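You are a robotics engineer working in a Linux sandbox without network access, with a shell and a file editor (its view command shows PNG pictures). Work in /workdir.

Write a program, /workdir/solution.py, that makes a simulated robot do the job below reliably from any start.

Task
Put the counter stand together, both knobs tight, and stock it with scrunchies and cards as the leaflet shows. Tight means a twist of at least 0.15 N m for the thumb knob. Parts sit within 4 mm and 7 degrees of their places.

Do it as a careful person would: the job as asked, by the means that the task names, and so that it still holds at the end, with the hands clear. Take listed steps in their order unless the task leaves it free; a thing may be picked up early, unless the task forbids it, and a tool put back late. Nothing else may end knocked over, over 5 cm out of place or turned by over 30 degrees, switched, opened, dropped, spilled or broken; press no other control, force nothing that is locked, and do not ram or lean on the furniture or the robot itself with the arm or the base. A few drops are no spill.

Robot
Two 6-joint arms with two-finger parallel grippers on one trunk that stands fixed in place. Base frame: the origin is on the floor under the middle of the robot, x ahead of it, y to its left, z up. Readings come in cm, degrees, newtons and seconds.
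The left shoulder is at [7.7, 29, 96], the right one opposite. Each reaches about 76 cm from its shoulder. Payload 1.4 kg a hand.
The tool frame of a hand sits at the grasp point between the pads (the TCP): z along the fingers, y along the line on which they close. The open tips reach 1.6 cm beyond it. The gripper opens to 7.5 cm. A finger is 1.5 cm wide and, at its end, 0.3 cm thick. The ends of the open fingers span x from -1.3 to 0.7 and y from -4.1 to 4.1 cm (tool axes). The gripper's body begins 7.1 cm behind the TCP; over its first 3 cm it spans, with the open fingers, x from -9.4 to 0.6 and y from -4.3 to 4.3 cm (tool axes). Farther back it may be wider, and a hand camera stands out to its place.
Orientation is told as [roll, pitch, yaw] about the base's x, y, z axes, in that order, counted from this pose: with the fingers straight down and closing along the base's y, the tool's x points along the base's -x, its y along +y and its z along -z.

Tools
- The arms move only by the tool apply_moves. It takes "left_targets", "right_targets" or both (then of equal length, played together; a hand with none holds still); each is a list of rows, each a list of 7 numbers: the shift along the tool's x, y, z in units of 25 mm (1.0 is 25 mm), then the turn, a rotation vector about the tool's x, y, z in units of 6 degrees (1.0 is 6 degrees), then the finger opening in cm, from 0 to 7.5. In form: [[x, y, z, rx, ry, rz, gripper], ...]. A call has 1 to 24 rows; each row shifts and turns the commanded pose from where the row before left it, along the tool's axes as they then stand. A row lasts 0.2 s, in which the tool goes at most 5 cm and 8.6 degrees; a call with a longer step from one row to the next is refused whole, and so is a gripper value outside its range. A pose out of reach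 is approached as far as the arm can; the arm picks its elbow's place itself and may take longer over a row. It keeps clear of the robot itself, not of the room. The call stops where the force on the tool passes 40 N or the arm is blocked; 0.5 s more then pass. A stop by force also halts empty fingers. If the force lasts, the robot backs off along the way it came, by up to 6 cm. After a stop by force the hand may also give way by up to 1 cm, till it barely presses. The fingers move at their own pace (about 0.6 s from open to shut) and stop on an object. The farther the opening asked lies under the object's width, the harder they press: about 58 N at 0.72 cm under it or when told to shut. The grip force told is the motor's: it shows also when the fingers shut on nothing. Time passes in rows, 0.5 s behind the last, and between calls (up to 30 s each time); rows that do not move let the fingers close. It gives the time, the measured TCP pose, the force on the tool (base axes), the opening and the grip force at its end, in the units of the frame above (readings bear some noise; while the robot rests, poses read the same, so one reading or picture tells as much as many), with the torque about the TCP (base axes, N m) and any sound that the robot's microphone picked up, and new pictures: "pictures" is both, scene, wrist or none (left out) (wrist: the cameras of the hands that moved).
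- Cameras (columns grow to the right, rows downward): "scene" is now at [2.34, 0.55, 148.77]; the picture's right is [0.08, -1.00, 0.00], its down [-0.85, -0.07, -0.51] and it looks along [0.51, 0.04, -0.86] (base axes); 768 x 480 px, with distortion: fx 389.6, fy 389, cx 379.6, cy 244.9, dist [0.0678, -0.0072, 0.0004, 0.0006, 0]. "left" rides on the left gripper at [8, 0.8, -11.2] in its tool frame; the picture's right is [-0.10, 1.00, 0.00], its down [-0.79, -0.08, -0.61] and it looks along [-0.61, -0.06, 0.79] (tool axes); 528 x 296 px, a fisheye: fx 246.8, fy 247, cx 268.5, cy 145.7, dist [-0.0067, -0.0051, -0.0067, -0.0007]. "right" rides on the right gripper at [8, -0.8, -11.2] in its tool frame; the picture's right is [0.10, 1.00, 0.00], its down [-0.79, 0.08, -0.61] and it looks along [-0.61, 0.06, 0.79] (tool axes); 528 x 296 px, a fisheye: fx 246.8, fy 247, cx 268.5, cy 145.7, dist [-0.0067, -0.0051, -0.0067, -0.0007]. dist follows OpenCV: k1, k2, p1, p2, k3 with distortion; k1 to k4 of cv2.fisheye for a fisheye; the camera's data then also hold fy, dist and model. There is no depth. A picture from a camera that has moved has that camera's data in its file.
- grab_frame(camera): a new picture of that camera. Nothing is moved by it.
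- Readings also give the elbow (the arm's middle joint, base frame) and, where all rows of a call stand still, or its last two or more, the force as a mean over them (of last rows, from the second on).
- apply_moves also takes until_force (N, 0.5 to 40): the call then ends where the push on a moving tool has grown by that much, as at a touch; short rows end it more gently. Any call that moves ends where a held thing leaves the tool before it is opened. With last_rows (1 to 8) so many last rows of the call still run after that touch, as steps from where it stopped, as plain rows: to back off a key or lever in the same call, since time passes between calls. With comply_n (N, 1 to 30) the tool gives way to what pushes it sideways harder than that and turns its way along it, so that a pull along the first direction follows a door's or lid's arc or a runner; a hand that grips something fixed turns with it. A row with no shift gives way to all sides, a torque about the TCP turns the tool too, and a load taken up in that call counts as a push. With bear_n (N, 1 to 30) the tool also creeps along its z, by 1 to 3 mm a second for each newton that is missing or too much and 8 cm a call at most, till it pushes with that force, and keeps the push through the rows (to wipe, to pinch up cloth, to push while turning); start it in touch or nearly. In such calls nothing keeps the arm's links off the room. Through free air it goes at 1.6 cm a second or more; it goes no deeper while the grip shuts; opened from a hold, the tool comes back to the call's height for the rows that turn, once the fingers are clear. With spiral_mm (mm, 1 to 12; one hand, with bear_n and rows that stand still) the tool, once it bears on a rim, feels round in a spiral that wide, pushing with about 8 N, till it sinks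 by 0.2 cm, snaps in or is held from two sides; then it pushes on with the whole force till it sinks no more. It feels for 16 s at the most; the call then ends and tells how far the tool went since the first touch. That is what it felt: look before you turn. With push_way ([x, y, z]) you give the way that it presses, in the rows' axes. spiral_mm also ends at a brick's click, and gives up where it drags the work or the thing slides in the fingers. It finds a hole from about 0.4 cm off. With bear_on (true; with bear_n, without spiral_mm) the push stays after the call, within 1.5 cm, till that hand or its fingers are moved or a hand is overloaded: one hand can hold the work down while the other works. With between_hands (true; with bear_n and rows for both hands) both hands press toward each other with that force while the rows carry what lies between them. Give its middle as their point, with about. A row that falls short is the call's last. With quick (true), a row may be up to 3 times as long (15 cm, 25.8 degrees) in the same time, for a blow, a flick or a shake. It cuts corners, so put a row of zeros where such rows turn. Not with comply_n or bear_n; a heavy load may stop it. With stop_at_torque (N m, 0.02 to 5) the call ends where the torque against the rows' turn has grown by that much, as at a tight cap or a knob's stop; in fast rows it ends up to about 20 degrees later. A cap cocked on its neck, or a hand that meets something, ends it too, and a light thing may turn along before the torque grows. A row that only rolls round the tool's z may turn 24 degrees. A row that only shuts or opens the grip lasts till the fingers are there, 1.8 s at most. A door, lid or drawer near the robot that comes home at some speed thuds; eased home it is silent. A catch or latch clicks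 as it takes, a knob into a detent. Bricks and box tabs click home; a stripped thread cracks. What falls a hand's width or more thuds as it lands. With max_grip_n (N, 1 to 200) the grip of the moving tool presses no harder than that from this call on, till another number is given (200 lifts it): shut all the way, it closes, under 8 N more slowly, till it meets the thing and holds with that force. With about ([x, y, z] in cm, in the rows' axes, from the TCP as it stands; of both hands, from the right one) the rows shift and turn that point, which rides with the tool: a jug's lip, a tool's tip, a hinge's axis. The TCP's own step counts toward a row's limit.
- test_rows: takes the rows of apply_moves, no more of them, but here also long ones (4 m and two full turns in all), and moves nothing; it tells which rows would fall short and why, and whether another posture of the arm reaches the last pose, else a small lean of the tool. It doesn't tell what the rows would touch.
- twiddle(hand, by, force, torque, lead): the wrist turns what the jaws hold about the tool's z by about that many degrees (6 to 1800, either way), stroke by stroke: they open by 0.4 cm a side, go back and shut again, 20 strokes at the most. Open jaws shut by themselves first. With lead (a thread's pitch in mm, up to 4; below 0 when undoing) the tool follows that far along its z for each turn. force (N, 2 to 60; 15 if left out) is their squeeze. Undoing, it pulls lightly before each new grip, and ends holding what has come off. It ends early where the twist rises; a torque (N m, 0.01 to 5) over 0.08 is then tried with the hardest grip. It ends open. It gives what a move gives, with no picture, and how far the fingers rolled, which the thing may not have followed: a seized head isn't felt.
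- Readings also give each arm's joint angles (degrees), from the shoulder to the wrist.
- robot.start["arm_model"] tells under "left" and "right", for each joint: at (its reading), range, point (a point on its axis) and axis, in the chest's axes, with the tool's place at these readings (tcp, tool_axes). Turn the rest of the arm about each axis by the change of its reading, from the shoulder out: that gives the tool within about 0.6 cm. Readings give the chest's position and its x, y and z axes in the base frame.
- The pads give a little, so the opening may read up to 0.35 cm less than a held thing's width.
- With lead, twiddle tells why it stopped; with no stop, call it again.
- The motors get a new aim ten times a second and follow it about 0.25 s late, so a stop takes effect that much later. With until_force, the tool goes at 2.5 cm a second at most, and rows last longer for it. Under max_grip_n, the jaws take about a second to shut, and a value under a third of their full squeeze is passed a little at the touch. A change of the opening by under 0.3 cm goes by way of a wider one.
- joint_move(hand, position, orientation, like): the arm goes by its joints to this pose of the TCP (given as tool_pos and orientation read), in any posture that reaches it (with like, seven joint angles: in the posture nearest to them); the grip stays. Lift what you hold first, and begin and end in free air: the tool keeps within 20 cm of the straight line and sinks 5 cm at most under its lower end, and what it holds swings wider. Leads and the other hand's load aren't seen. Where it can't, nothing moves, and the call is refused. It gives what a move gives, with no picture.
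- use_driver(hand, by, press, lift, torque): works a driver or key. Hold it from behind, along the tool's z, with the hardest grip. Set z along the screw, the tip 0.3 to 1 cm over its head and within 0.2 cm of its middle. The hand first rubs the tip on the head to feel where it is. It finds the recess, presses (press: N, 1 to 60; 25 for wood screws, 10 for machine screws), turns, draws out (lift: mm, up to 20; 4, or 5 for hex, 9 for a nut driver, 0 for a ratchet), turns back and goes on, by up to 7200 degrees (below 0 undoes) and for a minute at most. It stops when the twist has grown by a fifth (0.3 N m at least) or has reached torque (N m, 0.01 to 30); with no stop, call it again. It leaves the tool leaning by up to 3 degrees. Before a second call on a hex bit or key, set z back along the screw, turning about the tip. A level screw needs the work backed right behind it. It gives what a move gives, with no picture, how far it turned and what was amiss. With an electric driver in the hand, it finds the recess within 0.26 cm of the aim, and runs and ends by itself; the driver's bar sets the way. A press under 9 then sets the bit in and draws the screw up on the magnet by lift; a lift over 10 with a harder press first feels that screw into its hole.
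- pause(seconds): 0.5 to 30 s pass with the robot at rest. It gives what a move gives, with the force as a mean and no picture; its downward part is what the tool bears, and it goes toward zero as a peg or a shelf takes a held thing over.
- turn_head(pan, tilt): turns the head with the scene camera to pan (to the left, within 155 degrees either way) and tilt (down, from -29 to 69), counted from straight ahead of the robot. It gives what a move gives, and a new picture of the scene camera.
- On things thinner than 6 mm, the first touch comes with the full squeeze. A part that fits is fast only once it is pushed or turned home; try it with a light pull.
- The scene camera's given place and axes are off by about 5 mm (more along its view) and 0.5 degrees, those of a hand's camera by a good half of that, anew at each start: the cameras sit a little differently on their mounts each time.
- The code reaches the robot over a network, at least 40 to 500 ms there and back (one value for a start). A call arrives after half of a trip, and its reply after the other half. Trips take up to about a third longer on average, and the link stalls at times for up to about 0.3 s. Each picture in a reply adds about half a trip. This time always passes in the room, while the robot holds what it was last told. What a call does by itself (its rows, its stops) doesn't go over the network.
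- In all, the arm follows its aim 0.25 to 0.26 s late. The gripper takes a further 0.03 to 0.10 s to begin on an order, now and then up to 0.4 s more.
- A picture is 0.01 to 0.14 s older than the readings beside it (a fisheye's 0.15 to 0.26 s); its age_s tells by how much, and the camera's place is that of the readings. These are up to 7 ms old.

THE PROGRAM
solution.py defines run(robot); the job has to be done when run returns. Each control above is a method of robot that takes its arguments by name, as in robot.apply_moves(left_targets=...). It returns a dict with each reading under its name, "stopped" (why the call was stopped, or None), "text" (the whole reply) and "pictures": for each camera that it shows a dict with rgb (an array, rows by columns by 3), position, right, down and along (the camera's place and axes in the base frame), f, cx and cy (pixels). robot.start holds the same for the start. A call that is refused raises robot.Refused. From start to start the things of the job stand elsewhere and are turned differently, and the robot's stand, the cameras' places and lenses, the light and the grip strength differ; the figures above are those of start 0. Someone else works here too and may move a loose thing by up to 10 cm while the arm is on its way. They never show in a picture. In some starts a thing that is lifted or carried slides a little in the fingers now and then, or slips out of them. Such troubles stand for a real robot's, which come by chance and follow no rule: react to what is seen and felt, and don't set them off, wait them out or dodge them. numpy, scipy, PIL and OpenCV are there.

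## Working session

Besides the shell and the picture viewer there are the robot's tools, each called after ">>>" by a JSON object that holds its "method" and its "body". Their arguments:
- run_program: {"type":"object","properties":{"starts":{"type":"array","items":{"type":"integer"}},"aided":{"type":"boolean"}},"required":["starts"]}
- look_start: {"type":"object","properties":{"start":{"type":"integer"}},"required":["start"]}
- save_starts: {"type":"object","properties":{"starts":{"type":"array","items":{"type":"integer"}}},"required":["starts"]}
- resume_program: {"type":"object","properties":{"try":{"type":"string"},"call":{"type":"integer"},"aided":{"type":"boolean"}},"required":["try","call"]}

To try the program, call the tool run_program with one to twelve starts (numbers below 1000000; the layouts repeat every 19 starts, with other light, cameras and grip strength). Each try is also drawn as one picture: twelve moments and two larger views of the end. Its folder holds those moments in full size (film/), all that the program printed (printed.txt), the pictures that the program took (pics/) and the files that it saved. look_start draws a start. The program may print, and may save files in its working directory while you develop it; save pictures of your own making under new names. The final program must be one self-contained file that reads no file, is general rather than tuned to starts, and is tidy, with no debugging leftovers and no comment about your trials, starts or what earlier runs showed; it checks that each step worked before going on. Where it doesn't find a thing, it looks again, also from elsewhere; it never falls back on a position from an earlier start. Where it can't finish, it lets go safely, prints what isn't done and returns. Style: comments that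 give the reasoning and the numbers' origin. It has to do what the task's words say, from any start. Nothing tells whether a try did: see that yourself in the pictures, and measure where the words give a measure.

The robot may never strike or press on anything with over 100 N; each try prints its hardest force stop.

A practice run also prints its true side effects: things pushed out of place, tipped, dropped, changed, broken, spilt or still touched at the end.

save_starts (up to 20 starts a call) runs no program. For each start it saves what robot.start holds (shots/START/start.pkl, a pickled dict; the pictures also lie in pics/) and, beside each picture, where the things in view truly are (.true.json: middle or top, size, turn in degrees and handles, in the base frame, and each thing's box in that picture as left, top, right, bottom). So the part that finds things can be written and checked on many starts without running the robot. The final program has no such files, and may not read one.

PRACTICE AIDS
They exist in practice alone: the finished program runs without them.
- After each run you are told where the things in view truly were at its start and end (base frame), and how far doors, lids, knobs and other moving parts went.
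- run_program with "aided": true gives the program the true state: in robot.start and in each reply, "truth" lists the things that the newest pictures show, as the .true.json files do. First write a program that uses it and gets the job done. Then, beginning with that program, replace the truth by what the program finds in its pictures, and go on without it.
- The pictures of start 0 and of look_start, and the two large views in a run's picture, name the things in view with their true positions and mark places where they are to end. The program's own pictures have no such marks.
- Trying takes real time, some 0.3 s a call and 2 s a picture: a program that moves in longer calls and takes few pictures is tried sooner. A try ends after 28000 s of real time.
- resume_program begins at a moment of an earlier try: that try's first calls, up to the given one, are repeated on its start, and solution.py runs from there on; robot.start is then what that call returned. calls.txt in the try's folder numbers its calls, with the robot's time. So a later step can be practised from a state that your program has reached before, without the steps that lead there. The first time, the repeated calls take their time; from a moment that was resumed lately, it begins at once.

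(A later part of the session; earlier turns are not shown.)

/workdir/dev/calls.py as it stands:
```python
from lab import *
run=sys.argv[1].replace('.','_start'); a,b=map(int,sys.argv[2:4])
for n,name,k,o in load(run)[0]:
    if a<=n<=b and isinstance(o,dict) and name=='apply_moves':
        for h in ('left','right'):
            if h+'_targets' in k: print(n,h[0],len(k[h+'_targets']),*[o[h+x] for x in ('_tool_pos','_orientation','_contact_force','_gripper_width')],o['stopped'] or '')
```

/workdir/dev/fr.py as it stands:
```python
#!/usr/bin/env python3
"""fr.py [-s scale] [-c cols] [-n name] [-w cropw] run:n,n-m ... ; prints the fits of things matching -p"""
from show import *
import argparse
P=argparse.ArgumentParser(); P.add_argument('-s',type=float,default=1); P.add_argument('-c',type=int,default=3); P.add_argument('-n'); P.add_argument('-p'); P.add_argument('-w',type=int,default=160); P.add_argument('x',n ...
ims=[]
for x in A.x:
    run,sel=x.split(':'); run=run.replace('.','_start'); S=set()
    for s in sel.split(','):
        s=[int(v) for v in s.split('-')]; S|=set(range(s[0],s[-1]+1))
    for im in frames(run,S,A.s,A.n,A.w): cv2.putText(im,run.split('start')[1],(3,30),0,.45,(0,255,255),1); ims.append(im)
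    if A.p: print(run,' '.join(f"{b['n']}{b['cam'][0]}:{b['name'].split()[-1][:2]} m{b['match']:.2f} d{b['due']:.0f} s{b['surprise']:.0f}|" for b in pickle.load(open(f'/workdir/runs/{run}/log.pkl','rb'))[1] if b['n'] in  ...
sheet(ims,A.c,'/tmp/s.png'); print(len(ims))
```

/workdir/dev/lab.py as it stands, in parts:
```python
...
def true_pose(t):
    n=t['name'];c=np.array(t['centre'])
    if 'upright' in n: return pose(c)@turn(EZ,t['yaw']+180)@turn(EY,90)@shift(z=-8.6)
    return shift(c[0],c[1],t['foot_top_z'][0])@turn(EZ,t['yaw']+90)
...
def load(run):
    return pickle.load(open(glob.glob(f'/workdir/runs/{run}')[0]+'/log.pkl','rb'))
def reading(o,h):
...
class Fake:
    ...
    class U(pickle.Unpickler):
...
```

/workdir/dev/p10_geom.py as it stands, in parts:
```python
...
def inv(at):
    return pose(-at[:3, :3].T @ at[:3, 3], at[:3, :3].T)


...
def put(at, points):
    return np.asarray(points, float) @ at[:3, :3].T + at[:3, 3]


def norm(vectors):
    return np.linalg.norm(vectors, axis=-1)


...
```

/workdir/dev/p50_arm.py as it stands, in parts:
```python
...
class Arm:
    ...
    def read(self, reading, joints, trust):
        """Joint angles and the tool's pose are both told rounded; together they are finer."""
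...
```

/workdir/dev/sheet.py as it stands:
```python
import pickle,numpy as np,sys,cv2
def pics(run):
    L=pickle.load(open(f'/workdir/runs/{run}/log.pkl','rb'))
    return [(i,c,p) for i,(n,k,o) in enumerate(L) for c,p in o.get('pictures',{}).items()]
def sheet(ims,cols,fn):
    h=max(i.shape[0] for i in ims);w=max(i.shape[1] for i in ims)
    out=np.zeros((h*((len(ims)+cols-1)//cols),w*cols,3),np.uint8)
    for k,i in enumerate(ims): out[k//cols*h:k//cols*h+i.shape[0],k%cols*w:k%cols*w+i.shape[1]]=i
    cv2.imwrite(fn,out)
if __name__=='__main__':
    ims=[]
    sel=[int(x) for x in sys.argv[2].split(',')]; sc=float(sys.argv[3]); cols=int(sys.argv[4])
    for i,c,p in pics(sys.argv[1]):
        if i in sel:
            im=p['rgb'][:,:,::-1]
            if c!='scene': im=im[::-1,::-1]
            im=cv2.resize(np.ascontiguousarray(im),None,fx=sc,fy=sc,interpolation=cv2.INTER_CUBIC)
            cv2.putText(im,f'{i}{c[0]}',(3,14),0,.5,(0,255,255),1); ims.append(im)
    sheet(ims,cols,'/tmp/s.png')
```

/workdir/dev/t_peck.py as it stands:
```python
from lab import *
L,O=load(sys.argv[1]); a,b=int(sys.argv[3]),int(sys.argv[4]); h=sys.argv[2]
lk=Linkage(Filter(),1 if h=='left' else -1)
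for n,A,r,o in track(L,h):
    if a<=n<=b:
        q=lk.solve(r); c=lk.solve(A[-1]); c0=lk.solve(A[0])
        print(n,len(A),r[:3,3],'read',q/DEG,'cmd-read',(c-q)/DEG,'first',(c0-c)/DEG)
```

View /tmp/s.png

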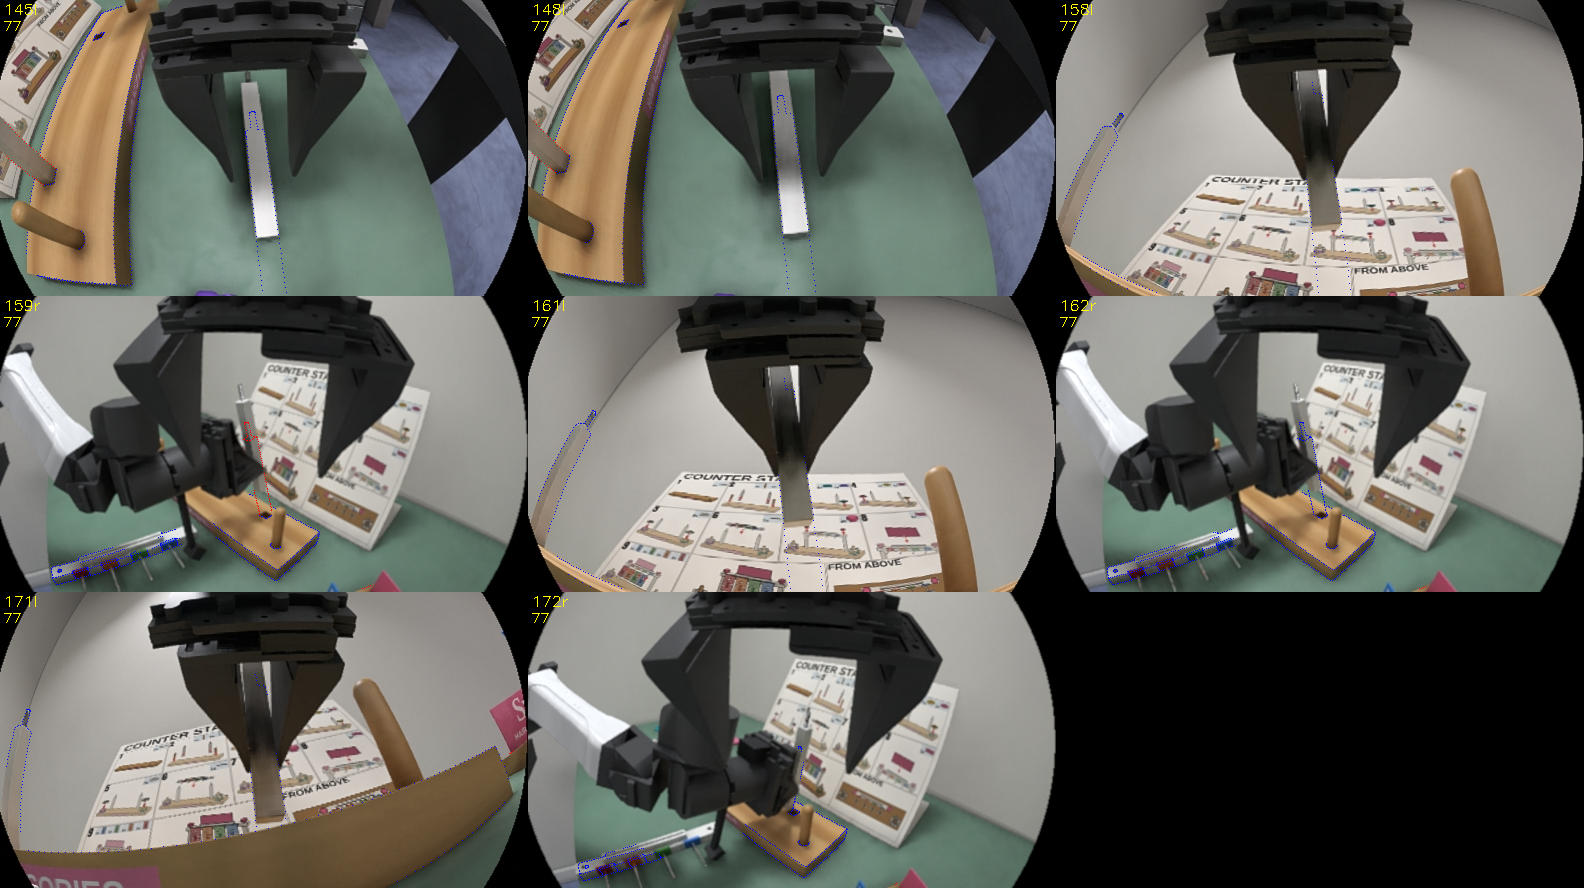

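```bash
cd /workdir/dev; sed -n '/^class Outline/,$p' p20_vision.py; awk '/CHECKPOINT orange/{f=1} f' ../runs/046_start69/debug.txt | sed -E 's/ +/ /g' | cut -c1-200 | head -20
```

```text
class Outline:
    """The pieces of a shape's edge that a view should show, and how they move with a twist."""

    def __init__(self, view, shape, at, cover):
        self.view = view
        to_camera = inv(view.at) @ at
        eye = inv(to_camera)[:3, 3]
        middle, extent, face_a, face_b, out = shape.pieces.transpose(1, 0, 2)
        sight = unit(eye - middle)
        a, b = (sight * face_a).sum(1), (sight * face_b).sum(1)
        flat = (face_a == face_b).all(1)
        # Light comes from above: a bar's top shows against its own dim sides, and a white
        # side that is only a few pixels high takes on the colour of the table.
        brighter = (face_a - face_b) @ at[2, :3]
        square = abs((face_a * face_b).sum(1)) < 0.1
        lit = np.isin(shape.colours, ("white", "wood")) & square & (abs(brighter) > 0.7)
        crease = lit & (a > 0) & (b > 0)
        sliver = lit & (shape.colours == "white") & (np.where((a > b)[:, None], face_a, face_b) @ at[2, :3] < 0.3)
        sliver &= np.maximum(a, b) * view.focal[0] < 3.5 * norm(eye - middle)
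        sliver |= square & (shape.colours == "pink") & (np.maximum(a, b) < 0.2)  # grazed, the header's letters turn it white
        out = np.where(crease[:, None], (face_b - face_a) * brighter[:, None], out)
        keep = np.where(flat, a > 0.2, (a * b < 0) & ~sliver | crease)
        keep = np.flatnonzero(keep & view.shows(view.lens(put(to_camera, middle))))
        middle, extent, flat = middle[keep], extent[keep], (flat | crease)[keep]
        side = unit(np.cross(extent, sight[keep]))
        side *= np.sign((side * out[keep]).sum(1))[:, None]
        # An outer edge counts only where the shape itself is not behind it.
        clear = shape.entry(eye, middle + 0.06 * side) > np.where(flat, 0.98, 1e9)
        clear &= cover.entry(view.at[:3, 3], put(at, middle)) > 1 - 0.3 / norm(eye - middle)
        for margin in (-0.013, 0.013):  # three pixels either way
            beside = middle + margin * side * norm(eye - middle)[:, None]
            clear &= cover.entry(view.at[:3, 3], put(at, beside)) > 0.97
        pixels = view.lens(put(to_camera, middle))
        along = (view.lens(put(to_camera, middle + 0.01 * extent)) - pixels) * 100
        normals = unit(along)[:, ::-1] * [1, -1]
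        normals *= np.sign(((view.lens(put(to_camera, middle + 0.01 * side)) - pixels) * normals).sum(1))[:, None]
        self.pixels, self.normals, self.points = pixels[clear], normals[clear], middle[clear]
        self.colours = shape.colours[keep][clear]
        self.weights = np.minimum(norm(along[clear]) / 3, 1)  # pieces under 3 px share their evidence
        self.flow = np.stack([view.lens(put(moved(to_camera, step), self.points)) - self.pixels
                              for step in np.eye(6) * 1e-4], -1) * 1e4

    def scores(self, twists, blur):
        """The share of the outline that lies on a border of the right colour, for each twist."""
        total = np.zeros(len(twists))
        thin = 1 + len(self.pixels) // 250
        for name in set(self.colours):
            pick = np.flatnonzero(self.colours == name)[::thin]
            pixels = (self.pixels[pick, :, None] + self.flow[pick] @ twists.T + 0.5).astype(int)
            cells = tuple(np.clip(pixels[:, 1 - i], 0, size - 1) for i, size in enumerate(self.view.light.shape))
            border, shade = (np.einsum("ntk,nk->nt", self.view.slope(image, blur)[cells], self.normals[pick])
                             for image in (name, "light"))
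            # A step in brightness counts a little too: white on a white wall has nothing else.
            total += thin * self.weights[pick] @ np.maximum(-border, np.minimum(2 * abs(shade), 0.4))
        return total / max(self.weights.sum(), 3)

    def edges(self, reach):
        """Per piece: pixels to the likeliest edge, the trust in it, and whether both sides have its colour."""
        steps = np.arange(-reach - 3, reach + 3.1, 0.5)
        line = self.pixels[:, None] + steps[:, None] * self.normals[:, None]
        rgb = sample(self.view.soft, line)
        fits = np.zeros(line.shape[:2])
        for name in set(self.colours):
            fits[self.colours == name] = sample(self.view.colour(name), line[self.colours == name])
        change = norm(rgb[:, 7:-5] - rgb[:, 5:-7])
        contrast = norm(rgb[:, 9:-3] - rgb[:, 3:-9]) / (norm(rgb[:, 6:-6]) + 30)
        inside, outside = np.maximum(fits[:, :-12], fits[:, 3:-9]), fits[:, 12:]
        trust = np.clip(contrast / 0.15 - 0.2, 0, 1) * inside * (1 - 0.6 * outside)
        before, here, after = change[:, :-2], change[:, 1:-1], change[:, 2:]
        trust = trust[:, 1:-1] * (here >= before) * (here > after)
        best = (trust * (contrast[:, 1:-1] + 0.1) * np.exp(-(steps[7:-7] / reach) ** 2)).argmax(1)
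        before, here, after, trust = (v[np.arange(len(best)), best] for v in (before, here, after, trust))
        peak = np.clip((after - before) / (4 * here - 2 * before - 2 * after + 1e-9), -1, 1)
        blended = np.minimum(inside, outside)[:, inside.shape[1] // 2] > 0.3
        return steps[7 + best] + 0.5 * peak, trust, blended


class Fit:
    """The pose `at` of a shape that best explains a view, given a guess and its covariance.

    A random search on blurred colour maps gets within a pixel or two; least squares on
    the sharp edges does the rest. `due` is the length of outline that should show, in
    pieces, and `match` the share of it that was found. `rough` is how far, in cm, a true
    outline may stray from the shape's. `starts` are further poses to try.
    """

    def __init__(self, view, shape, guess, doubt, cover, rough=0.0, starts=()):
        self.view, self.shape, self.guess, self.stiffness = view, shape, guess, np.linalg.inv(doubt)
        self.cover = cover.near(np.vstack([put(guess, shape.corners()), view.at[:3, 3]]), 2)
        self.at, self.doubt, self.match, self.due = guess, doubt, 0.0, 0.0
        rough *= view.focal[0] / norm(guess[:3, 3] - view.at[:3, 3])
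        self.search(doubt)
        results = []
        # The search may settle on a neighbouring edge, so the guess itself gets its chance too.
        for self.at in [self.at] * (self.at is not guess) + [guess, *starts]:
            for reach, slack in ((4, 1.5), (3, 0.8), (2.5, 0.5)):
                self.refine(reach + round(rough), slack + rough, 1 + rough)
            results.append((self.due * (2 * self.match - 1), self.match, self.due, self.at, self.doubt))
            if self.match > 0.75 and not starts:
                break
        _, self.match, self.due, self.at, self.doubt = max(results, key=lambda result: result[0])
        away = twist_to(guess, self.at)
        self.surprise = away @ self.stiffness @ away
        self.good = self.due > 5 and self.match > 0.5 and self.surprise < 30

    def search(self, doubt):
        random = np.random.default_rng(0)
        for _ in range(7):
            outline = Outline(self.view, self.shape, self.at, self.cover)
            if not len(outline.pixels):
                return
            wander = np.sqrt(((outline.flow @ doubt) * outline.flow).sum() / len(outline.pixels))
            if wander < 1.5:
                return
            twists = random.standard_normal((600, 6)) @ np.linalg.cholesky(doubt).T * 1.2
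            twists[0] = 0
            score = outline.scores(twists, 1.5 if wander < 7 else 3 if wander < 16 else 6)
            away = twists + twist_to(self.guess, self.at)
            score = score / max(score.max(), 0.4) - 0.004 * ((away @ self.stiffness) * away).sum(1)
            best = twists[np.argsort(-score)[:25]]
            self.at = moved(self.at, best[0])
            doubt = 0.6 * np.cov(best.T) + 0.03 * doubt

    def refine(self, reach, slack, error):
        """One round of matching edges. Neighbours err together, hence a whole pixel of error."""
        outline = Outline(self.view, self.shape, self.at, self.cover)
        if not len(outline.pixels):
            self.match = self.due = 0.0
            return
        offset, trust, blended = outline.edges(reach)
        rate = np.einsum("nk,nki->ni", outline.normals, outline.flow)
        away, step = twist_to(self.guess, self.at), np.zeros(6)
        for _ in range(6):
            weight = outline.weights * trust / (1 + ((offset - rate @ step) / slack) ** 2) / error ** 2
            self.doubt = np.linalg.inv((rate.T * weight) @ rate + self.stiffness)
            step = self.doubt @ (rate.T @ (weight * offset) - self.stiffness @ away)
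        self.at = moved(self.at, step)
        found = (abs(offset - rate @ step) < 1.3 * error) & (trust > 0.15)
        self.due = outline.weights @ np.where(blended & ~found, 0.25, 1)
        self.match = outline.weights @ found / self.due


[802 1426s] CHECKPOINT orange card
[812 1454s] slid orange card [13.02 0.51] 33.54 [ 0.27 -0.5 0.08] [-11.3 1.9 5.3]
[816 1459s] rack [-0.34 -0.66 0.05 0.01 0.01 -1.14] [([44.3, 3.0, 94.2], [91.2, 97.2], -91.0), ([60.7, -33.1, 78.8], [74.6, 83.1], -61.0), ([50.2, -29.5, 78.8], [74.6, 83.1], -61.0), ([54.9, -36.3, 78
[829 1486s] card [ -4.23 0.12 -0.06 -0.29 -11.07 0.07]
[831 1488s] card [-3.66 0.14 0.64 0.07 -0.05 0.31]
[835 1496s] card [-1.15 -0.01 0.3 -0.13 -0.72 0.06]
[839 1500s] hangs [-1.12 -0.01 -0.08 -0.23 -0.7 -0.14] [([39.1, 5.8, 87.9], [83.7, 92.2], -91.0)]
[845 1514s] TROUBLE the orange card is not on its hook
[854 1533s] fallen orange card [75.55 76.04 73.09] [-1. 0.02 0. ] [([44.5, 3.0, 94.2], [91.2, 97.2], -91.0), ([60.7, -33.1, 78.8], [74.6, 83.1], -61.0), ([39.9, 5.8, 87.9], [83.7, 92.2], -35.0), ([54.
[854 1533s] CHECKPOINT orange card
[854 1533s] TROUBLE no way to move the orange card
[856 1540s] CHECKPOINT orange card
[856 1540s] TROUBLE no way to move the orange card
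[857 1540s] CHECKPOINT orange card
[857 1540s] TROUBLE no way to move the orange card
[858 1540s] CHECKPOINT orange card
[858 1540s] TROUBLE no way to move the orange card
[858 1540s] CHECKPOINT end
[858 1540s] cpu 69.08
```

```bash
cd /workdir/dev; python3 calls.py 046.69 832 846; ./fr.py -s 1.4 -c 2 046.69:835-848
```

```text
832 r 7 [37.42, 7.28, 93.21] [8.3, -23.2, -7.1] [-7.4, -10.1, -3.1] 4.34 
833 r 7 [37.38, 7.17, 93.09] [8.4, -23.6, -7.6] [-4.2, -4.8, -1.2] 4.34 
834 r 7 [39.11, 7.13, 93.01] [8.2, -23.9, -7.3] [-5.1, -4.9, -2.5] 4.34 
836 r 2 [39.17, 7.17, 92.89] [8.1, -23.8, -7.2] [-5.2, -5.5, -3.0] 4.34 
837 r 1 [39.18, 7.17, 92.89] [8.1, -23.8, -7.3] [-4.5, -4.9, -2.5] 5.52 
838 r 4 [36.65, 7.34, 92.75] [8.0, -23.9, -7.4] [3.0, 3.4, 1.2] 5.52 
840 r 8 [35.18, 7.44, 92.01] [10.0, -36.8, -9.8] [1.3, -0.8, 0.4] 3.48 
841 r 24 [37.85, 7.65, 92.15] [10.9, -37.3, -10.2] [-4.6, -5.6, -1.0] 2.99 
842 r 3 [38.07, 7.64, 92.19] [10.8, -37.4, -10.2] [-3.1, -4.3, -1.1] 2.99 
843 r 9 [36.85, 7.28, 91.83] [9.6, -36.9, -9.5] [3.8, 4.5, 0.1] 2.99 
844 r 4 [34.71, 7.43, 91.88] [9.6, -36.6, -9.5] [3.6, 4.3, 0.4] 5.98 
846 r 8 [31.33, 7.65, 91.58] [9.4, -36.2, -10.0] [2.7, 3.9, -0.1] 5.98 
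3
```

View /tmp/s.png

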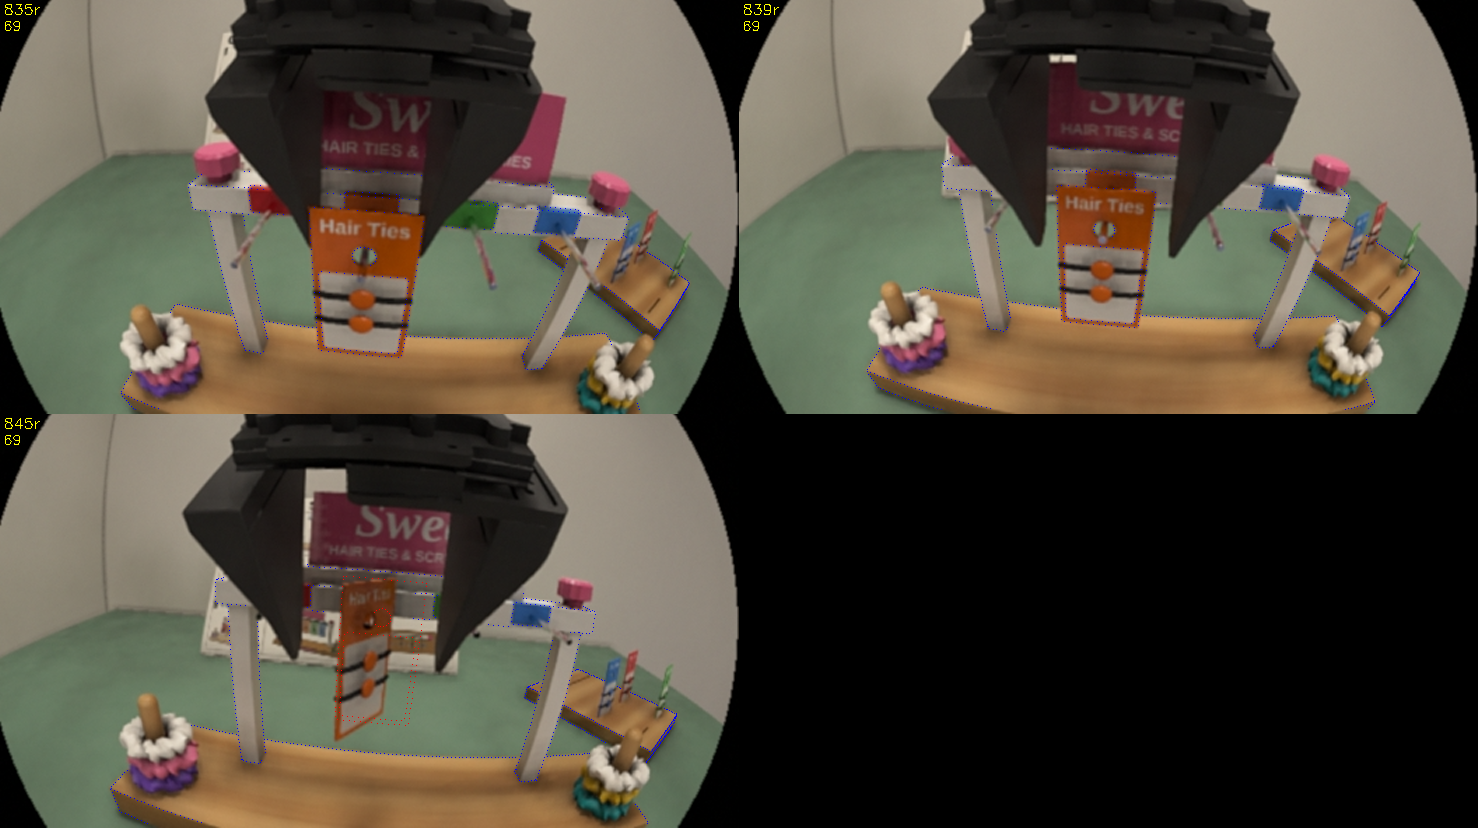

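```bash
cd /workdir/dev; grep -E "hangs|CHECKPOINT .* card" ../runs/046_start71/debug.txt | sed -E 's/ +/ /g' | cut -c1-150; ./D 046.74 60 400 120 | grep -v wiggled; python3 calls.py 046.67 215 258; ./D 046.67 150 235 200
```

```text
[799 1390s] CHECKPOINT orange card
[837 1457s] hangs [-1.14 0.04 -0.06 -0.14 0.18 0.94] [([38.2, 5.7, 87.9], [83.7, 92.2], -93.0)]
[843 1469s] hangs [-0.07 0.03 0. 0.13 -0.42 -0.2 ] [([39.3, 5.6, 87.9], [83.7, 92.2], -94.0)]
[843 1469s] CHECKPOINT green card
[867 1514s] hangs [-1.02 0.05 0.01 -0.14 0.27 -0.06] [([38.1, 0.5, 87.9], [83.7, 92.2], -94.0)]
[873 1527s] hangs [ 0.08 -0.03 0.01 -1.07 0.19 -0.3 ] [([39.2, 0.4, 87.9], [83.6, 92.2], -94.0)]
[873 1527s] CHECKPOINT red card
[899 1575s] hangs [-1.16 -0.22 0. -4.57 0.48 0.04] [([38.6, 10.9, 87.9], [83.5, 92.3], -93.0)]
[905 1588s] hangs [ 0.04 -0.17 0.05 -4.32 0.28 -0.71] [([39.8, 10.8, 87.9], [83.5, 92.3], -94.0)]
[905 1588s] CHECKPOINT blue card
[926 1623s] hangs [-1.11 -0.24 0.03 -4.15 0.77 -0.18] [([37.7, -4.7, 87.9], [83.5, 92.3], -94.0)]
[932 1636s] hangs [ 0.04 -0.21 0.02 -4.7 0.53 -0.46] [([38.8, -4.8, 87.9], [83.5, 92.3], -94.0)]
[75] stood 1.15
[79] seen 1.71 [-0. -0.02 0.09 0.43 0.44 0.29]
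[81] CHECKPOINT left white upright
[103] stood 1.32
[107] seen 1.9 [-0. 0.12 -0.1 0.44 0.56 -0.66]
[109] CHECKPOINT right white upright
[133] stood 0.18
[139] seen 0.05 [ 0.31 -0.09 1.75 0.07 -1.66 -0.05]
[150] stood 0.16
[156] seen 0.05 [ 0.31 -0.12 1.75 -0.05 -1.62 -0.24]
[166] stood 0.19
[172] seen 0.08 [ 0.34 -0.2 1.72 -0.02 -1.76 -0.17]
[182] stood 0.18
[188] seen 0.05 [ 0.26 -0.09 1.75 0.53 -1.56 -0.15]
[189] TROUBLE the right white upright does not go in
[199] touched [ 0.04 -0.12 0.14] [0. 1.2 7. ]
[210] fallen white upright [30.08 17.73 74.86] [-0.01 1. 0. ] [([29.9, 18.9, 74.8], [74.0, 75.6], -90.0), ([60.0, 27.1, 
[210] CHECKPOINT right white upright
[232] stood 0.21
[238] seen 0.1 [ 0.34 -0.12 1.7 0.25 -1.78 -0.3 ]
[248] stood 0.23
[254] seen 0.09 [ 0.29 -0.22 1.71 0.06 -1.56 0.37]
[264] stood 0.21
[270] seen 0.07 [ 0.28 -0.19 1.73 -0.06 -1.29 0.24]
[280] stood 0.21
[286] seen 0.06 [ 0.25 -0.26 1.74 -0.29 -1.65 0.03]
[287] TROUBLE the right white upright does not go in
[297] touched [-0.06 -0.07 0.15] [0.2 0.6 7.6]
[307] fallen white upright [30.02 17.8 74.85] [-0.01 1. 0. ] [([29.8, 19.0, 74.8], [74.0, 75.6], -89.0), ([60.1, 27.1, 8
[307] CHECKPOINT right white upright
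[329] stood 0.21
[335] seen 0.1 [ 0.21 -0.17 1.7 0.16 -1.47 0.02]
[345] stood 0.24
[351] seen 0.08 [ 0.26 -0.23 1.72 0.05 -1.3 0.33]
[362] stood 1.92
[366] seen 1.77 [-0.03 0.28 0.03 1.05 -0.26 2.23]
[368] CHECKPOINT left purple scrunchie
[382] touched [-0.21 -0.15 0.01] [-1.1 -0.6 5.3]
[400] touched [0.08 0.07 0.09] [-1. 0.5 4.9]
215 l 7 [30.56, 10.34, 85.89] [-1.8, -41.0, 11.3] [0.1, 0.1, 1.2] 3.55 
216 l 7 [30.58, 10.08, 85.94] [-1.5, -41.1, 11.2] [-0.5, -0.1, 2.8] 3.55 
218 l 5 [31.77, 10.19, 84.53] [-1.7, -41.5, 11.5] [-0.4, -0.6, 2.8] 3.55 
220 r 24 [55.62, 11.07, 87.35] [-23.1, -71.8, 122.1] [-9.4, -5.1, 0.4] 3.53 
222 r 3 [55.57, 12.03, 86.75] [-19.7, -71.8, 118.5] [-14.6, -6.8, 0.6] 3.53 
223 r 7 [55.3, 13.08, 86.06] [-21.0, -72.0, 120.3] [7.5, 2.7, 0.3] 3.53 
224 r 7 [55.28, 13.07, 86.48] [-20.9, -71.8, 119.9] [-11.7, -6.3, 1.5] 3.53 
225 r 7 [55.13, 12.95, 86.37] [-20.1, -72.0, 119.5] [-10.7, -6.2, 1.5] 3.53 
227 r 2 [55.48, 12.21, 86.41] [-18.3, -71.8, 117.3] [3.4, 2.9, -1.3] 3.53 
228 r 7 [55.39, 13.11, 86.41] [-20.4, -71.9, 119.3] [-7.0, -4.0, 0.9] 3.53 
229 r 7 [55.38, 13.13, 86.01] [-19.8, -71.6, 118.7] [-12.9, -6.7, 1.4] 3.53 
231 l 9 [29.16, 9.58, 87.75] [-1.8, -41.7, 11.3] [0.8, 1.8, -3.0] 3.55 
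232 r 10 [55.82, 9.0, 85.98] [-13.7, -71.1, 112.5] [8.9, 3.6, -1.3] 3.53 
233 l 17 [27.02, 46.66, 102.06] [1.0, -22.8, -18.7] [-1.9, -3.3, -3.0] 3.55 
234 r 24 [28.71, -46.82, 102.46] [-5.3, -26.0, 25.4] [2.7, -1.5, 1.7] 3.53 
236 l 17 [29.56, 9.96, 87.66] [-1.7, -40.9, 11.5] [-1.7, 2.6, 0.1] 3.55 
238 l 3 [30.22, 9.93, 86.95] [-2.3, -40.8, 12.1] [-1.1, -1.5, 2.7] 3.55 
239 l 7 [30.85, 10.19, 85.99] [-2.0, -40.9, 11.8] [-1.5, -0.5, 2.2] 3.55 
241 l 5 [32.05, 10.34, 84.51] [-1.7, -40.8, 11.7] [-0.2, -2.4, 0.4] 3.55 
242 r 24 [55.72, 11.07, 86.89] [-20.5, -71.7, 119.5] [-14.9, -6.7, 1.7] 3.53 
243 r 1 [55.81, 11.1, 87.05] [-21.3, -71.7, 120.1] [-8.9, -3.6, 0.6] 3.53 
245 r 3 [55.55, 11.99, 86.35] [-19.4, -71.7, 118.7] [1.6, 0.5, -1.2] 3.53 
246 r 7 [55.56, 13.12, 86.38] [-20.9, -71.9, 120.2] [0.2, -1.0, 0.5] 3.53 
247 r 7 [55.4, 13.13, 86.66] [-22.6, -71.6, 121.5] [-2.3, -2.5, 0.7] 3.53 
248 r 7 [55.22, 12.98, 85.61] [-18.5, -71.8, 118.0] [-10.6, -6.0, 1.0] 3.53 
250 r 3 [55.56, 12.02, 86.07] [-15.9, -71.8, 115.1] [-8.9, -3.7, 1.4] 3.53 
251 r 7 [55.46, 13.36, 85.88] [-18.7, -71.9, 118.0] [-0.2, -0.2, -0.6] 3.53 
252 r 7 [55.44, 13.1, 85.53] [-15.8, -72.1, 115.2] [8.3, 4.2, -0.2] 3.53 
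253 r 7 [55.43, 13.31, 87.15] [-22.2, -72.0, 121.5] [-14.6, -8.1, 1.9] 3.53 
255 r 3 [55.8, 12.19, 85.96] [-17.1, -71.5, 116.2] [5.1, 3.5, -0.2] 3.53 
256 r 7 [55.24, 13.1, 85.16] [-14.8, -71.3, 114.1] [-19.5, -12.1, 0.1] 3.53 
257 r 7 [54.78, 12.75, 83.43] [-6.0, -71.3, 105.7] [6.6, 3.3, -2.9] 3.53 stopped in row 7 (right hand): the force on the tool passed its limit at 40 N (the readings are from after the stop); the commanded pose is now the measured one
258 r 8 [56.6, 13.92, 91.25] [-42.7, -70.3, 140.8] [-8.7, -5.5, 0.7] 3.53 
[159] touched [-0.02 0.07 -0.16] [ 1.3 -1.3 4.2]
[176] touched [-0.29 -0.19 -0.13] [-0.2 -0.4 3.8]
[180] haul 50 96 [('upright', (50, 0)), ('upright', (40, 90))]
[199] hauled 47 0.78 [43. 9.] 94.83
[207] seen [43.47 9.25] 97.75 [([44.3, 9.9, 75.3], [74.0, 76.6], 9.0)] [([61.9, 10.9, 79.2], [74.8, 83.6], -169.0), ([27.1, 5.4, 79.2], [74.8, 83.6], 131.0)]
[207] haul 51 51 [('upright', (40, 90)), ('upright', (70, 180))]
[230] TROUBLE the right arm does not reach
[235] CHECKPOINT left purple scrunchie
[235] haul 51 51 [('upright', (40, 90)), ('upright', (70, 180))]
```

```bash
cd /workdir/dev; cat > t_cards.py <<'E'
from lab import *
for d in sorted(sum((glob.glob('/workdir/runs/'+p) for p in sys.argv[1:]),[])):
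    run=d.split('/')[-1]; L,O=load(run); last=None; out=[]
    for n,name,k,o in L:
        if isinstance(o,dict) and o.get('truth'):
            r=[t for t in o['truth'] if 'rail' in t['name']]
            c=sorted([t for t in o['truth'] if 'hang' in t['name'] and abs(t['centre'][2]-87.9)<.06],key=lambda t:-t['centre'][1])
            if r and c:
                s=[int(t['yaw']-r[0]['yaw']) for t in c]
                if last is None or len(s)!=len(last) or abs(np.subtract(s,last)).max()>1: out.append(f'{n}:{s}'); last=s
    print(run[-2:],' '.join(out).replace(', ',','))
E
python3 t_cards.py '046*' '040*'; python3 t_peck.py 046_start67 right 242 258 | cut -c1-150;  ./fr.py -s 1 -c 3 046.74:120-148
```

```text
40 867:[0] 893:[1,0] 923:[0,1,0] 950:[0,1,0,0]
43 
44 848:[1] 876:[0,0] 906:[1,0,0] 932:[1,0,0,0]
45 876:[0] 899:[1,0] 927:[0,1,0] 933:[4,1,0] 937:[0,1,0] 960:[0,1,0,0]
46 810:[1] 839:[0,-1] 868:[0,0,-1] 895:[0,0,-1,0]
47 878:[0] 905:[0,0] 936:[0,0,1] 964:[0,0,1,1]
48 840:[0] 867:[0,-1] 896:[0,0,-1] 922:[0,0,-1,-1]
49 836:[1] 863:[1,1] 893:[0,1,0] 919:[1,1,2,0]
50 834:[0] 872:[0,0] 903:[0,0,0] 930:[0,0,0,0]
51 817:[0] 844:[-1,0] 876:[0,-1,0] 903:[-1,-1,0,0]
52 828:[0] 857:[0,0] 887:[0,-1,0] 907:[0,-1,0,1] 910:[0,-1,0] 914:[0,-1,0,1]
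53 905:[0] 932:[-1,0] 960:[0,-1,0] 988:[-1,-1,0,-1]
66 885:[1] 915:[3,1] 916:[3,14] 919:[3,1] 945:[1,3,1] 973:[1,2,5,-3] 977:[1,2,5,1]
67 932:[1] 954:[0,1] 982:[0,0,1] 1008:[1,0,1,1]
68 831:[1] 857:[1,1] 886:[1,1,0] 911:[1,1,0,0]
69 837:[0] 841:[28] 842:[34] 843:[56]
70 824:[0] 852:[0,0] 881:[0,0,0] 882:[7,0,0] 885:[0,0,0] 914:[0,0,0,0]
71 832:[1] 865:[0,0] 896:[1,0,0] 897:[1,-6,0] 923:[0,-6,0,1]
72 871:[-2] 875:[0] 898:[0,0] 928:[1,0,1] 955:[0,0,1,0]
73 889:[1] 917:[0,0] 947:[0,0,0] 980:[0,0,0,0]
74 1108:[0] 1136:[0,0] 1165:[0,1,0] 1193:[0,1,0,0]
75 893:[1] 921:[0,0] 950:[0,0,0] 979:[0,0,0,2] 984:[0,0,0,0]
76 887:[0] 915:[0,-1] 944:[0,0,0] 971:[0,0,0,0]
77 
242 24 [55.72 11.07 86.89] read [ 27.37  72.82 -52.68  22.72  64.38 -46.53] cmd-read [ 0.25  0.75 -0.82  0.4   0.51  0.06] first [-65.82 -77.    61.75
243 1 [55.81 11.1  87.05] read [ 27.37  72.63 -52.48  22.23  64.27 -46.26] cmd-read [ 0.25  0.95 -1.01  0.88  0.62 -0.2 ] first [0. 0. 0. 0. 0. 0.]
245 3 [55.55 11.99 86.35] read [ 28.23  75.16 -56.12  23.32  63.92 -45.58] cmd-read [ 0.26  0.62 -0.81  0.34 -0.54  0.73] first [-0.47 -1.33  1.92 -1.
246 7 [55.56 13.12 86.38] read [ 29.16  77.63 -60.54  23.34  63.42 -43.96] cmd-read [ 0.38 -0.4   1.78 -1.37 -0.67  0.51] first [-1.38 -3.    3.17  1.
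247 7 [55.4  13.13 86.66] read [ 29.32  75.05 -55.82  20.5   62.87 -43.77] cmd-read [ 0.3   1.34 -0.94  0.53 -0.27  0.49] first [-1.38 -3.    3.17  1.
248 7 [55.22 12.98 85.61] read [ 29.21  76.87 -57.66  22.17  63.38 -44.17] cmd-read [ 0.38  0.59 -0.63  0.09 -0.57  0.87] first [-1.38 -3.    3.17  1.
250 3 [55.56 12.02 86.07] read [ 28.26  76.41 -58.28  24.71  63.78 -44.91] cmd-read [-0.13  0.91 -1.6   0.72  0.36 -0.04] first [ 0.42 -0.02  0.98 -1.
251 7 [55.46 13.36 85.88] read [ 29.42  78.91 -62.2   23.92  63.14 -43.42] cmd-read [ 0.24 -0.07  0.35 -0.07 -0.47  0.56] first [-1.38 -3.2   3.59  1.
252 7 [55.44 13.1  85.53] read [ 29.18  79.51 -62.85  24.77  63.45 -43.31] cmd-read [ 0.4  -1.34  1.93 -1.21 -0.76  0.32] first [-1.38 -3.2   3.59  1.
253 7 [55.43 13.31 87.15] read [ 29.36  76.35 -59.37  22.72  63.38 -43.57] cmd-read [ 0.3   0.86 -0.57  0.13 -0.84  0.33] first [-1.38 -3.2   3.59  1.
255 3 [55.8  12.19 85.96] read [ 28.35  78.13 -61.58  26.23  63.48 -45.24] cmd-read [-0.26 -0.09  0.3  -0.2   0.24 -0.1 ] first [ 0.52 -2.13  1.95 -1.
256 7 [55.24 13.1  85.16] read [ 29.41  78.98 -61.65  25.1   62.65 -44.02] cmd-read [ 0.21  0.34 -1.15 -0.78 -0.35  0.71] first [-1.37 -3.33  3.86  1.
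257 7 [54.78 12.75 83.43] read [ 29.26  80.46 -61.54  25.74  63.03 -43.41] cmd-read [ 0.27   nan   nan   nan -0.39  0.35] first [-1.37   nan   nan   n
258 8 [56.6  13.92 91.25] read [ 29.38  74.07 -61.04  20.17  63.1  -43.91] cmd-read [ 0.47   nan   nan   nan -0.87  0.92] first [-0.84   nan   nan   n
10
```

View /tmp/s.png

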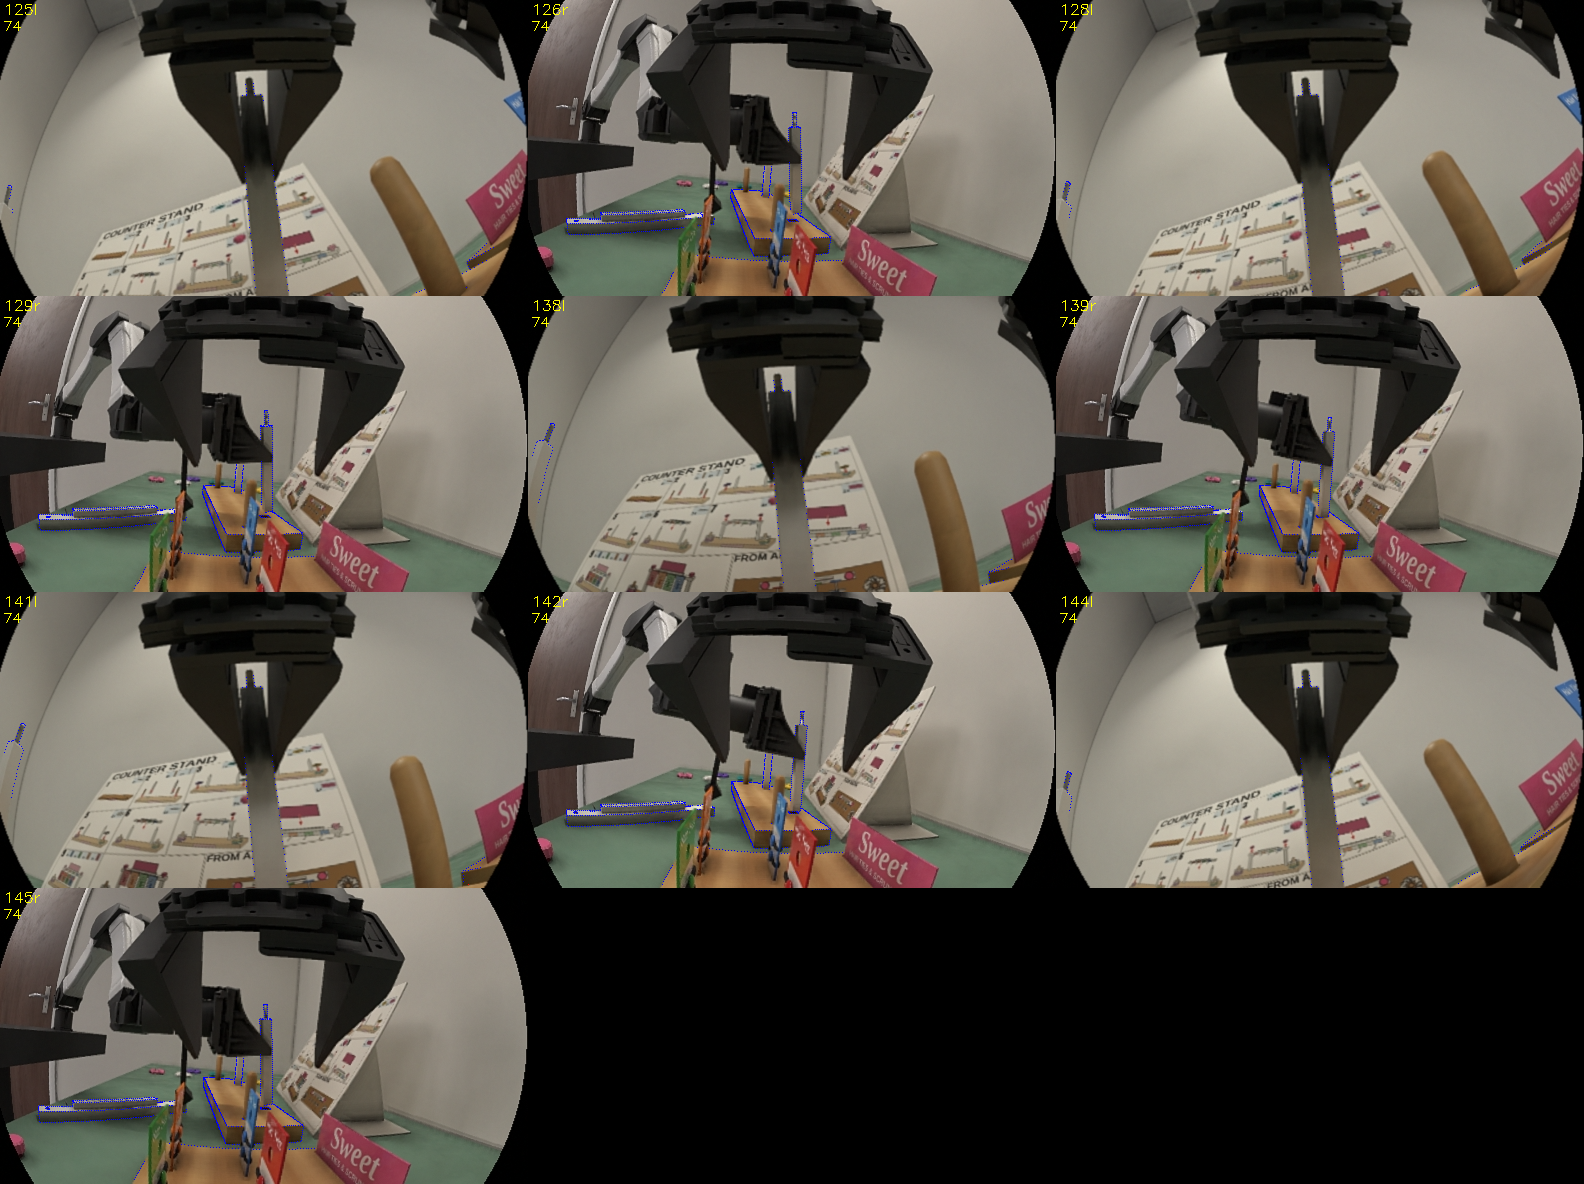

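```bash
cd /workdir/dev; cat > t_st.py <<'E'
from lab import *
import re,collections
I=collections.defaultdict(list); U=collections.defaultdict(list); tries=collections.defaultdict(list)
for d in sorted(sum((glob.glob('/workdir/runs/'+p) for p in sys.argv[1:]),[])):
    run=d.split('/')[-1]; txt=open(d+'/debug.txt').read(); L,O=load(run)
    for m in re.finditer(r'inspect (\w+) (\w+) (\S+) (\S+) (\w+)',txt): I[m.group(2) if m.group(2)!='scrunchie' else m.group(1)].append((float(m.group(3)),float(m.group(4)),m.group(5)=='True'))
    for part in txt.split('CHECKPOINT ')[1:]:
        k=part.split('\n')[0]
        if 'post' in k or 'upright' in k: tries[k].append(part.count('stood'))
    cps=[(int(m.group(1)),m.group(2)) for m in re.finditer(r'\[(\d+) \d+s\] CHECKPOINT (.*)',txt)]
    for b in O:
        st=([c for n,c in cps if n<b['n']] or ['begin'])[-1].split()[-1]
        if b['due']>5 and b['name'].split()[-1] in('upright','rail','post') and not run.endswith('77'): U[b['name'].split()[-1],st,b['cam']=='scene'].append((b['match'],b['good'],b['due']))
for k,v in I.items():
    v=np.array(v); print(k,len(v),np.percentile(v[:,0],[0,10,50]),'due',np.percentile(v[:,1],[0,50]),'bad',((v[:,1]>5)&(v[:,2]==0)).sum())
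for k,v in sorted(U.items()):
    v=np.array(v); print(k,len(v),np.percentile(v[:,0],[1,10,50,90]),'bad',(v[:,1]==0).sum(), 'bad big',((v[:,1]==0)&(v[:,2]>20)).sum())
for k,v in tries.items(): print(k,''.join(map(str,v)))
E
python3 t_st.py '040*' '045*' '046*'; python3 - <<'E'
import sys; sys.path.insert(0,'/workdir/dev')
from lab import *
for run,ns in (('046_start74',(126,129,139,142,145,156,238,366)),('046_start77',(99,109,126,140))):
  L,O=load(run); C={e[0]:e[3] for e in L if isinstance(e[3],dict)}
  for n in ns:
    t=C[n].get('truth',[]); p=[x for x in t if 'plinth' in x['name']]
    o=[b for b in O if b['n']==n]
    if not p or not o: continue
    P=true_pose(p[0]); pl=[b for b in o if 'plinth' in b['name']][-1]; u=[b for b in o if 'upright' in b['name']][-1]
    e=put(inv(pl['at'])@u['at'],(0,0,8.6)); tr=min((put(inv(P),x['centre']) for x in t if 'upright' in x['name']),key=lambda c:norm(c-e))
    print(run[-2:],n,e,tr-e,u['match'],[x['yaw']-p[0]['yaw'] for x in t if 'upright' in x['name']])
E
```

```text
header 33 [0.96 0.97 1.  ] due [27.61 34.3 ] bad 0
card 132 [0.56 0.64 0.67] due [37.01 45.56] bad 0
rail 33 [0.54 0.55 0.61] due [115.3  141.55] bad 0
upright 66 [0.6  0.87 0.94] due [2.44 9.37] bad 0
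purple 33 [0.13 0.35 0.58] due [ 4.45 10.74] bad 5
pink 33 [0.14 0.18 0.51] due [10.49 13.87] bad 16
white 66 [0.98 1.   1.  ] due [17.15 20.96] bad 0
teal 33 [0.   0.   0.21] due [3.9  6.84] bad 17
yellow 33 [0. 0. 0.] due [0.   9.67] bad 28
knob 66 [0.71 0.79 0.9 ] due [10.3  12.85] bad 0
post 66 [0.64 0.73 0.85] due [5.33 7.45] bad 0
('post', 'begin', True) 140 [0.92 0.94 0.97 1.  ] bad 0 bad big 0
('post', 'card', True) 66 [0.65 0.73 0.85 0.94] bad 0 bad big 0
('post', 'post', False) 560 [0.8  0.9  0.96 1.  ] bad 0 bad big 0
('post', 'scrunchie', False) 553 [0.75 0.87 0.97 1.  ] bad 1 bad big 1
('rail', 'begin', False) 273 [0.62 0.75 0.9  0.98] bad 0 bad big 0
('rail', 'begin', True) 70 [0.73 0.76 0.84 0.87] bad 0 bad big 0
('rail', 'card', False) 777 [0.28 0.46 0.64 0.81] bad 120 bad big 120
('rail', 'card', True) 33 [0.54 0.55 0.61 0.7 ] bad 0 bad big 0
('rail', 'header', False) 6 [0.71 0.77 0.91 0.93] bad 0 bad big 0
('rail', 'knob', False) 405 [0.63 0.79 0.89 0.95] bad 1 bad big 0
('rail', 'post', False) 305 [0.66 0.79 0.92 0.99] bad 0 bad big 0
('rail', 'presented', False) 322 [0.66 0.68 0.83 0.95] bad 0 bad big 0
('rail', 'rail', False) 362 [0.73 0.78 0.87 0.97] bad 0 bad big 0
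('rail', 'rail', True) 2 [0.82 0.82 0.82 0.82] bad 0 bad big 0
('rail', 'scrunchie', False) 798 [0.4  0.69 0.82 0.98] bad 14 bad big 14
('rail', 'scrunchie', True) 24 [0.   0.58 0.78 0.86] bad 2 bad big 2
('rail', 'upright', False) 295 [0.   0.73 0.88 0.97] bad 12 bad big 8
('rail', 'upright', True) 8 [0.81 0.81 0.84 0.88] bad 0 bad big 0
('upright', 'begin', False) 418 [0.77 0.92 0.97 0.99] bad 0 bad big 0
('upright', 'begin', True) 140 [0.94 0.97 0.98 0.99] bad 0 bad big 0
('upright', 'card', False) 1526 [0.77 0.91 0.98 1.  ] bad 2 bad big 1
('upright', 'card', True) 56 [0.74 0.87 0.95 1.  ] bad 0 bad big 0
('upright', 'header', False) 26 [0.69 0.87 0.94 1.  ] bad 0 bad big 0
('upright', 'knob', False) 613 [0.61 0.88 0.97 1.  ] bad 0 bad big 0
('upright', 'post', False) 383 [0.71 0.83 0.93 1.  ] bad 0 bad big 0
('upright', 'presented', False) 409 [0.54 0.74 0.96 1.  ] bad 3 bad big 2
('upright', 'rail', False) 313 [0.6  0.86 0.97 0.99] bad 0 bad big 0
('upright', 'scrunchie', False) 1603 [0.59 0.78 0.93 0.99] bad 7 bad big 1
('upright', 'scrunchie', True) 26 [0.76 0.8  0.95 0.98] bad 0 bad big 0
('upright', 'upright', False) 1137 [0.36 0.73 0.92 0.99] bad 21 bad big 15
('upright', 'upright', True) 13 [0.01 0.23 0.98 0.99] bad 2 bad big 1
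left wood post 111111111111111111111111111111111111
right wood post 111111111111111111111111111111111111
left white upright 11011111111112111111110111111111111113
right white upright 1111111111111111111111111110111101443111
74 126 [  1.87 -12.55  12.38] [ 0.04 -0.07  0.02] 0.9076914222605972 [89.0, 90.0]
74 129 [  1.86 -12.48  12.  ] [ 0.05 -0.13  0.  ] 0.9132981519405565 [90.0, 90.0]
74 139 [  2.86 -11.6   11.14] [0.04 0.   0.06] 0.8878347649241601 [90.0, 90.0]
74 142 [  2.9  -11.49  11.57] [ 0.   -0.1   0.03] 0.9253972332016347 [90.0, 90.0]
74 145 [  1.75 -12.34  11.75] [0.09 0.04 0.05] 0.9301854953858294 [89.0, 90.0]
74 156 [  2.87 -11.62  11.14] [0.03 0.02 0.06] 0.9127731705675898 [90.0, 90.0]
74 238 [  2.88 -11.66  11.1 ] [ 0.02 -0.04  0.1 ] 0.8895903297601685 [90.0, 90.0]
74 366 [  2.73 -11.38   9.43] [ 0.27 -0.25 -0.03] 0.9121336246598652 [90.0, 90.0]
77 99 [ 3.84 12.42 11.9 ] [-0.07 -0.06  0.1 ] 0.9247509130545486 [88.0, 109.0]
77 109 [ 2.84 11.65 11.22] [-0.03 -0.12 -0.02] 0.860288640651448 [89.0, 109.0]
77 126 [ 2.73 11.69 11.24] [-0.02 -0.05 -0.04] 0.8803457673800668 [89.0, 109.0]
77 140 [ 2.93 11.71  9.36] [-0.01 -0.22  0.04] 0.9024138346985524 [88.0, 108.0]
```

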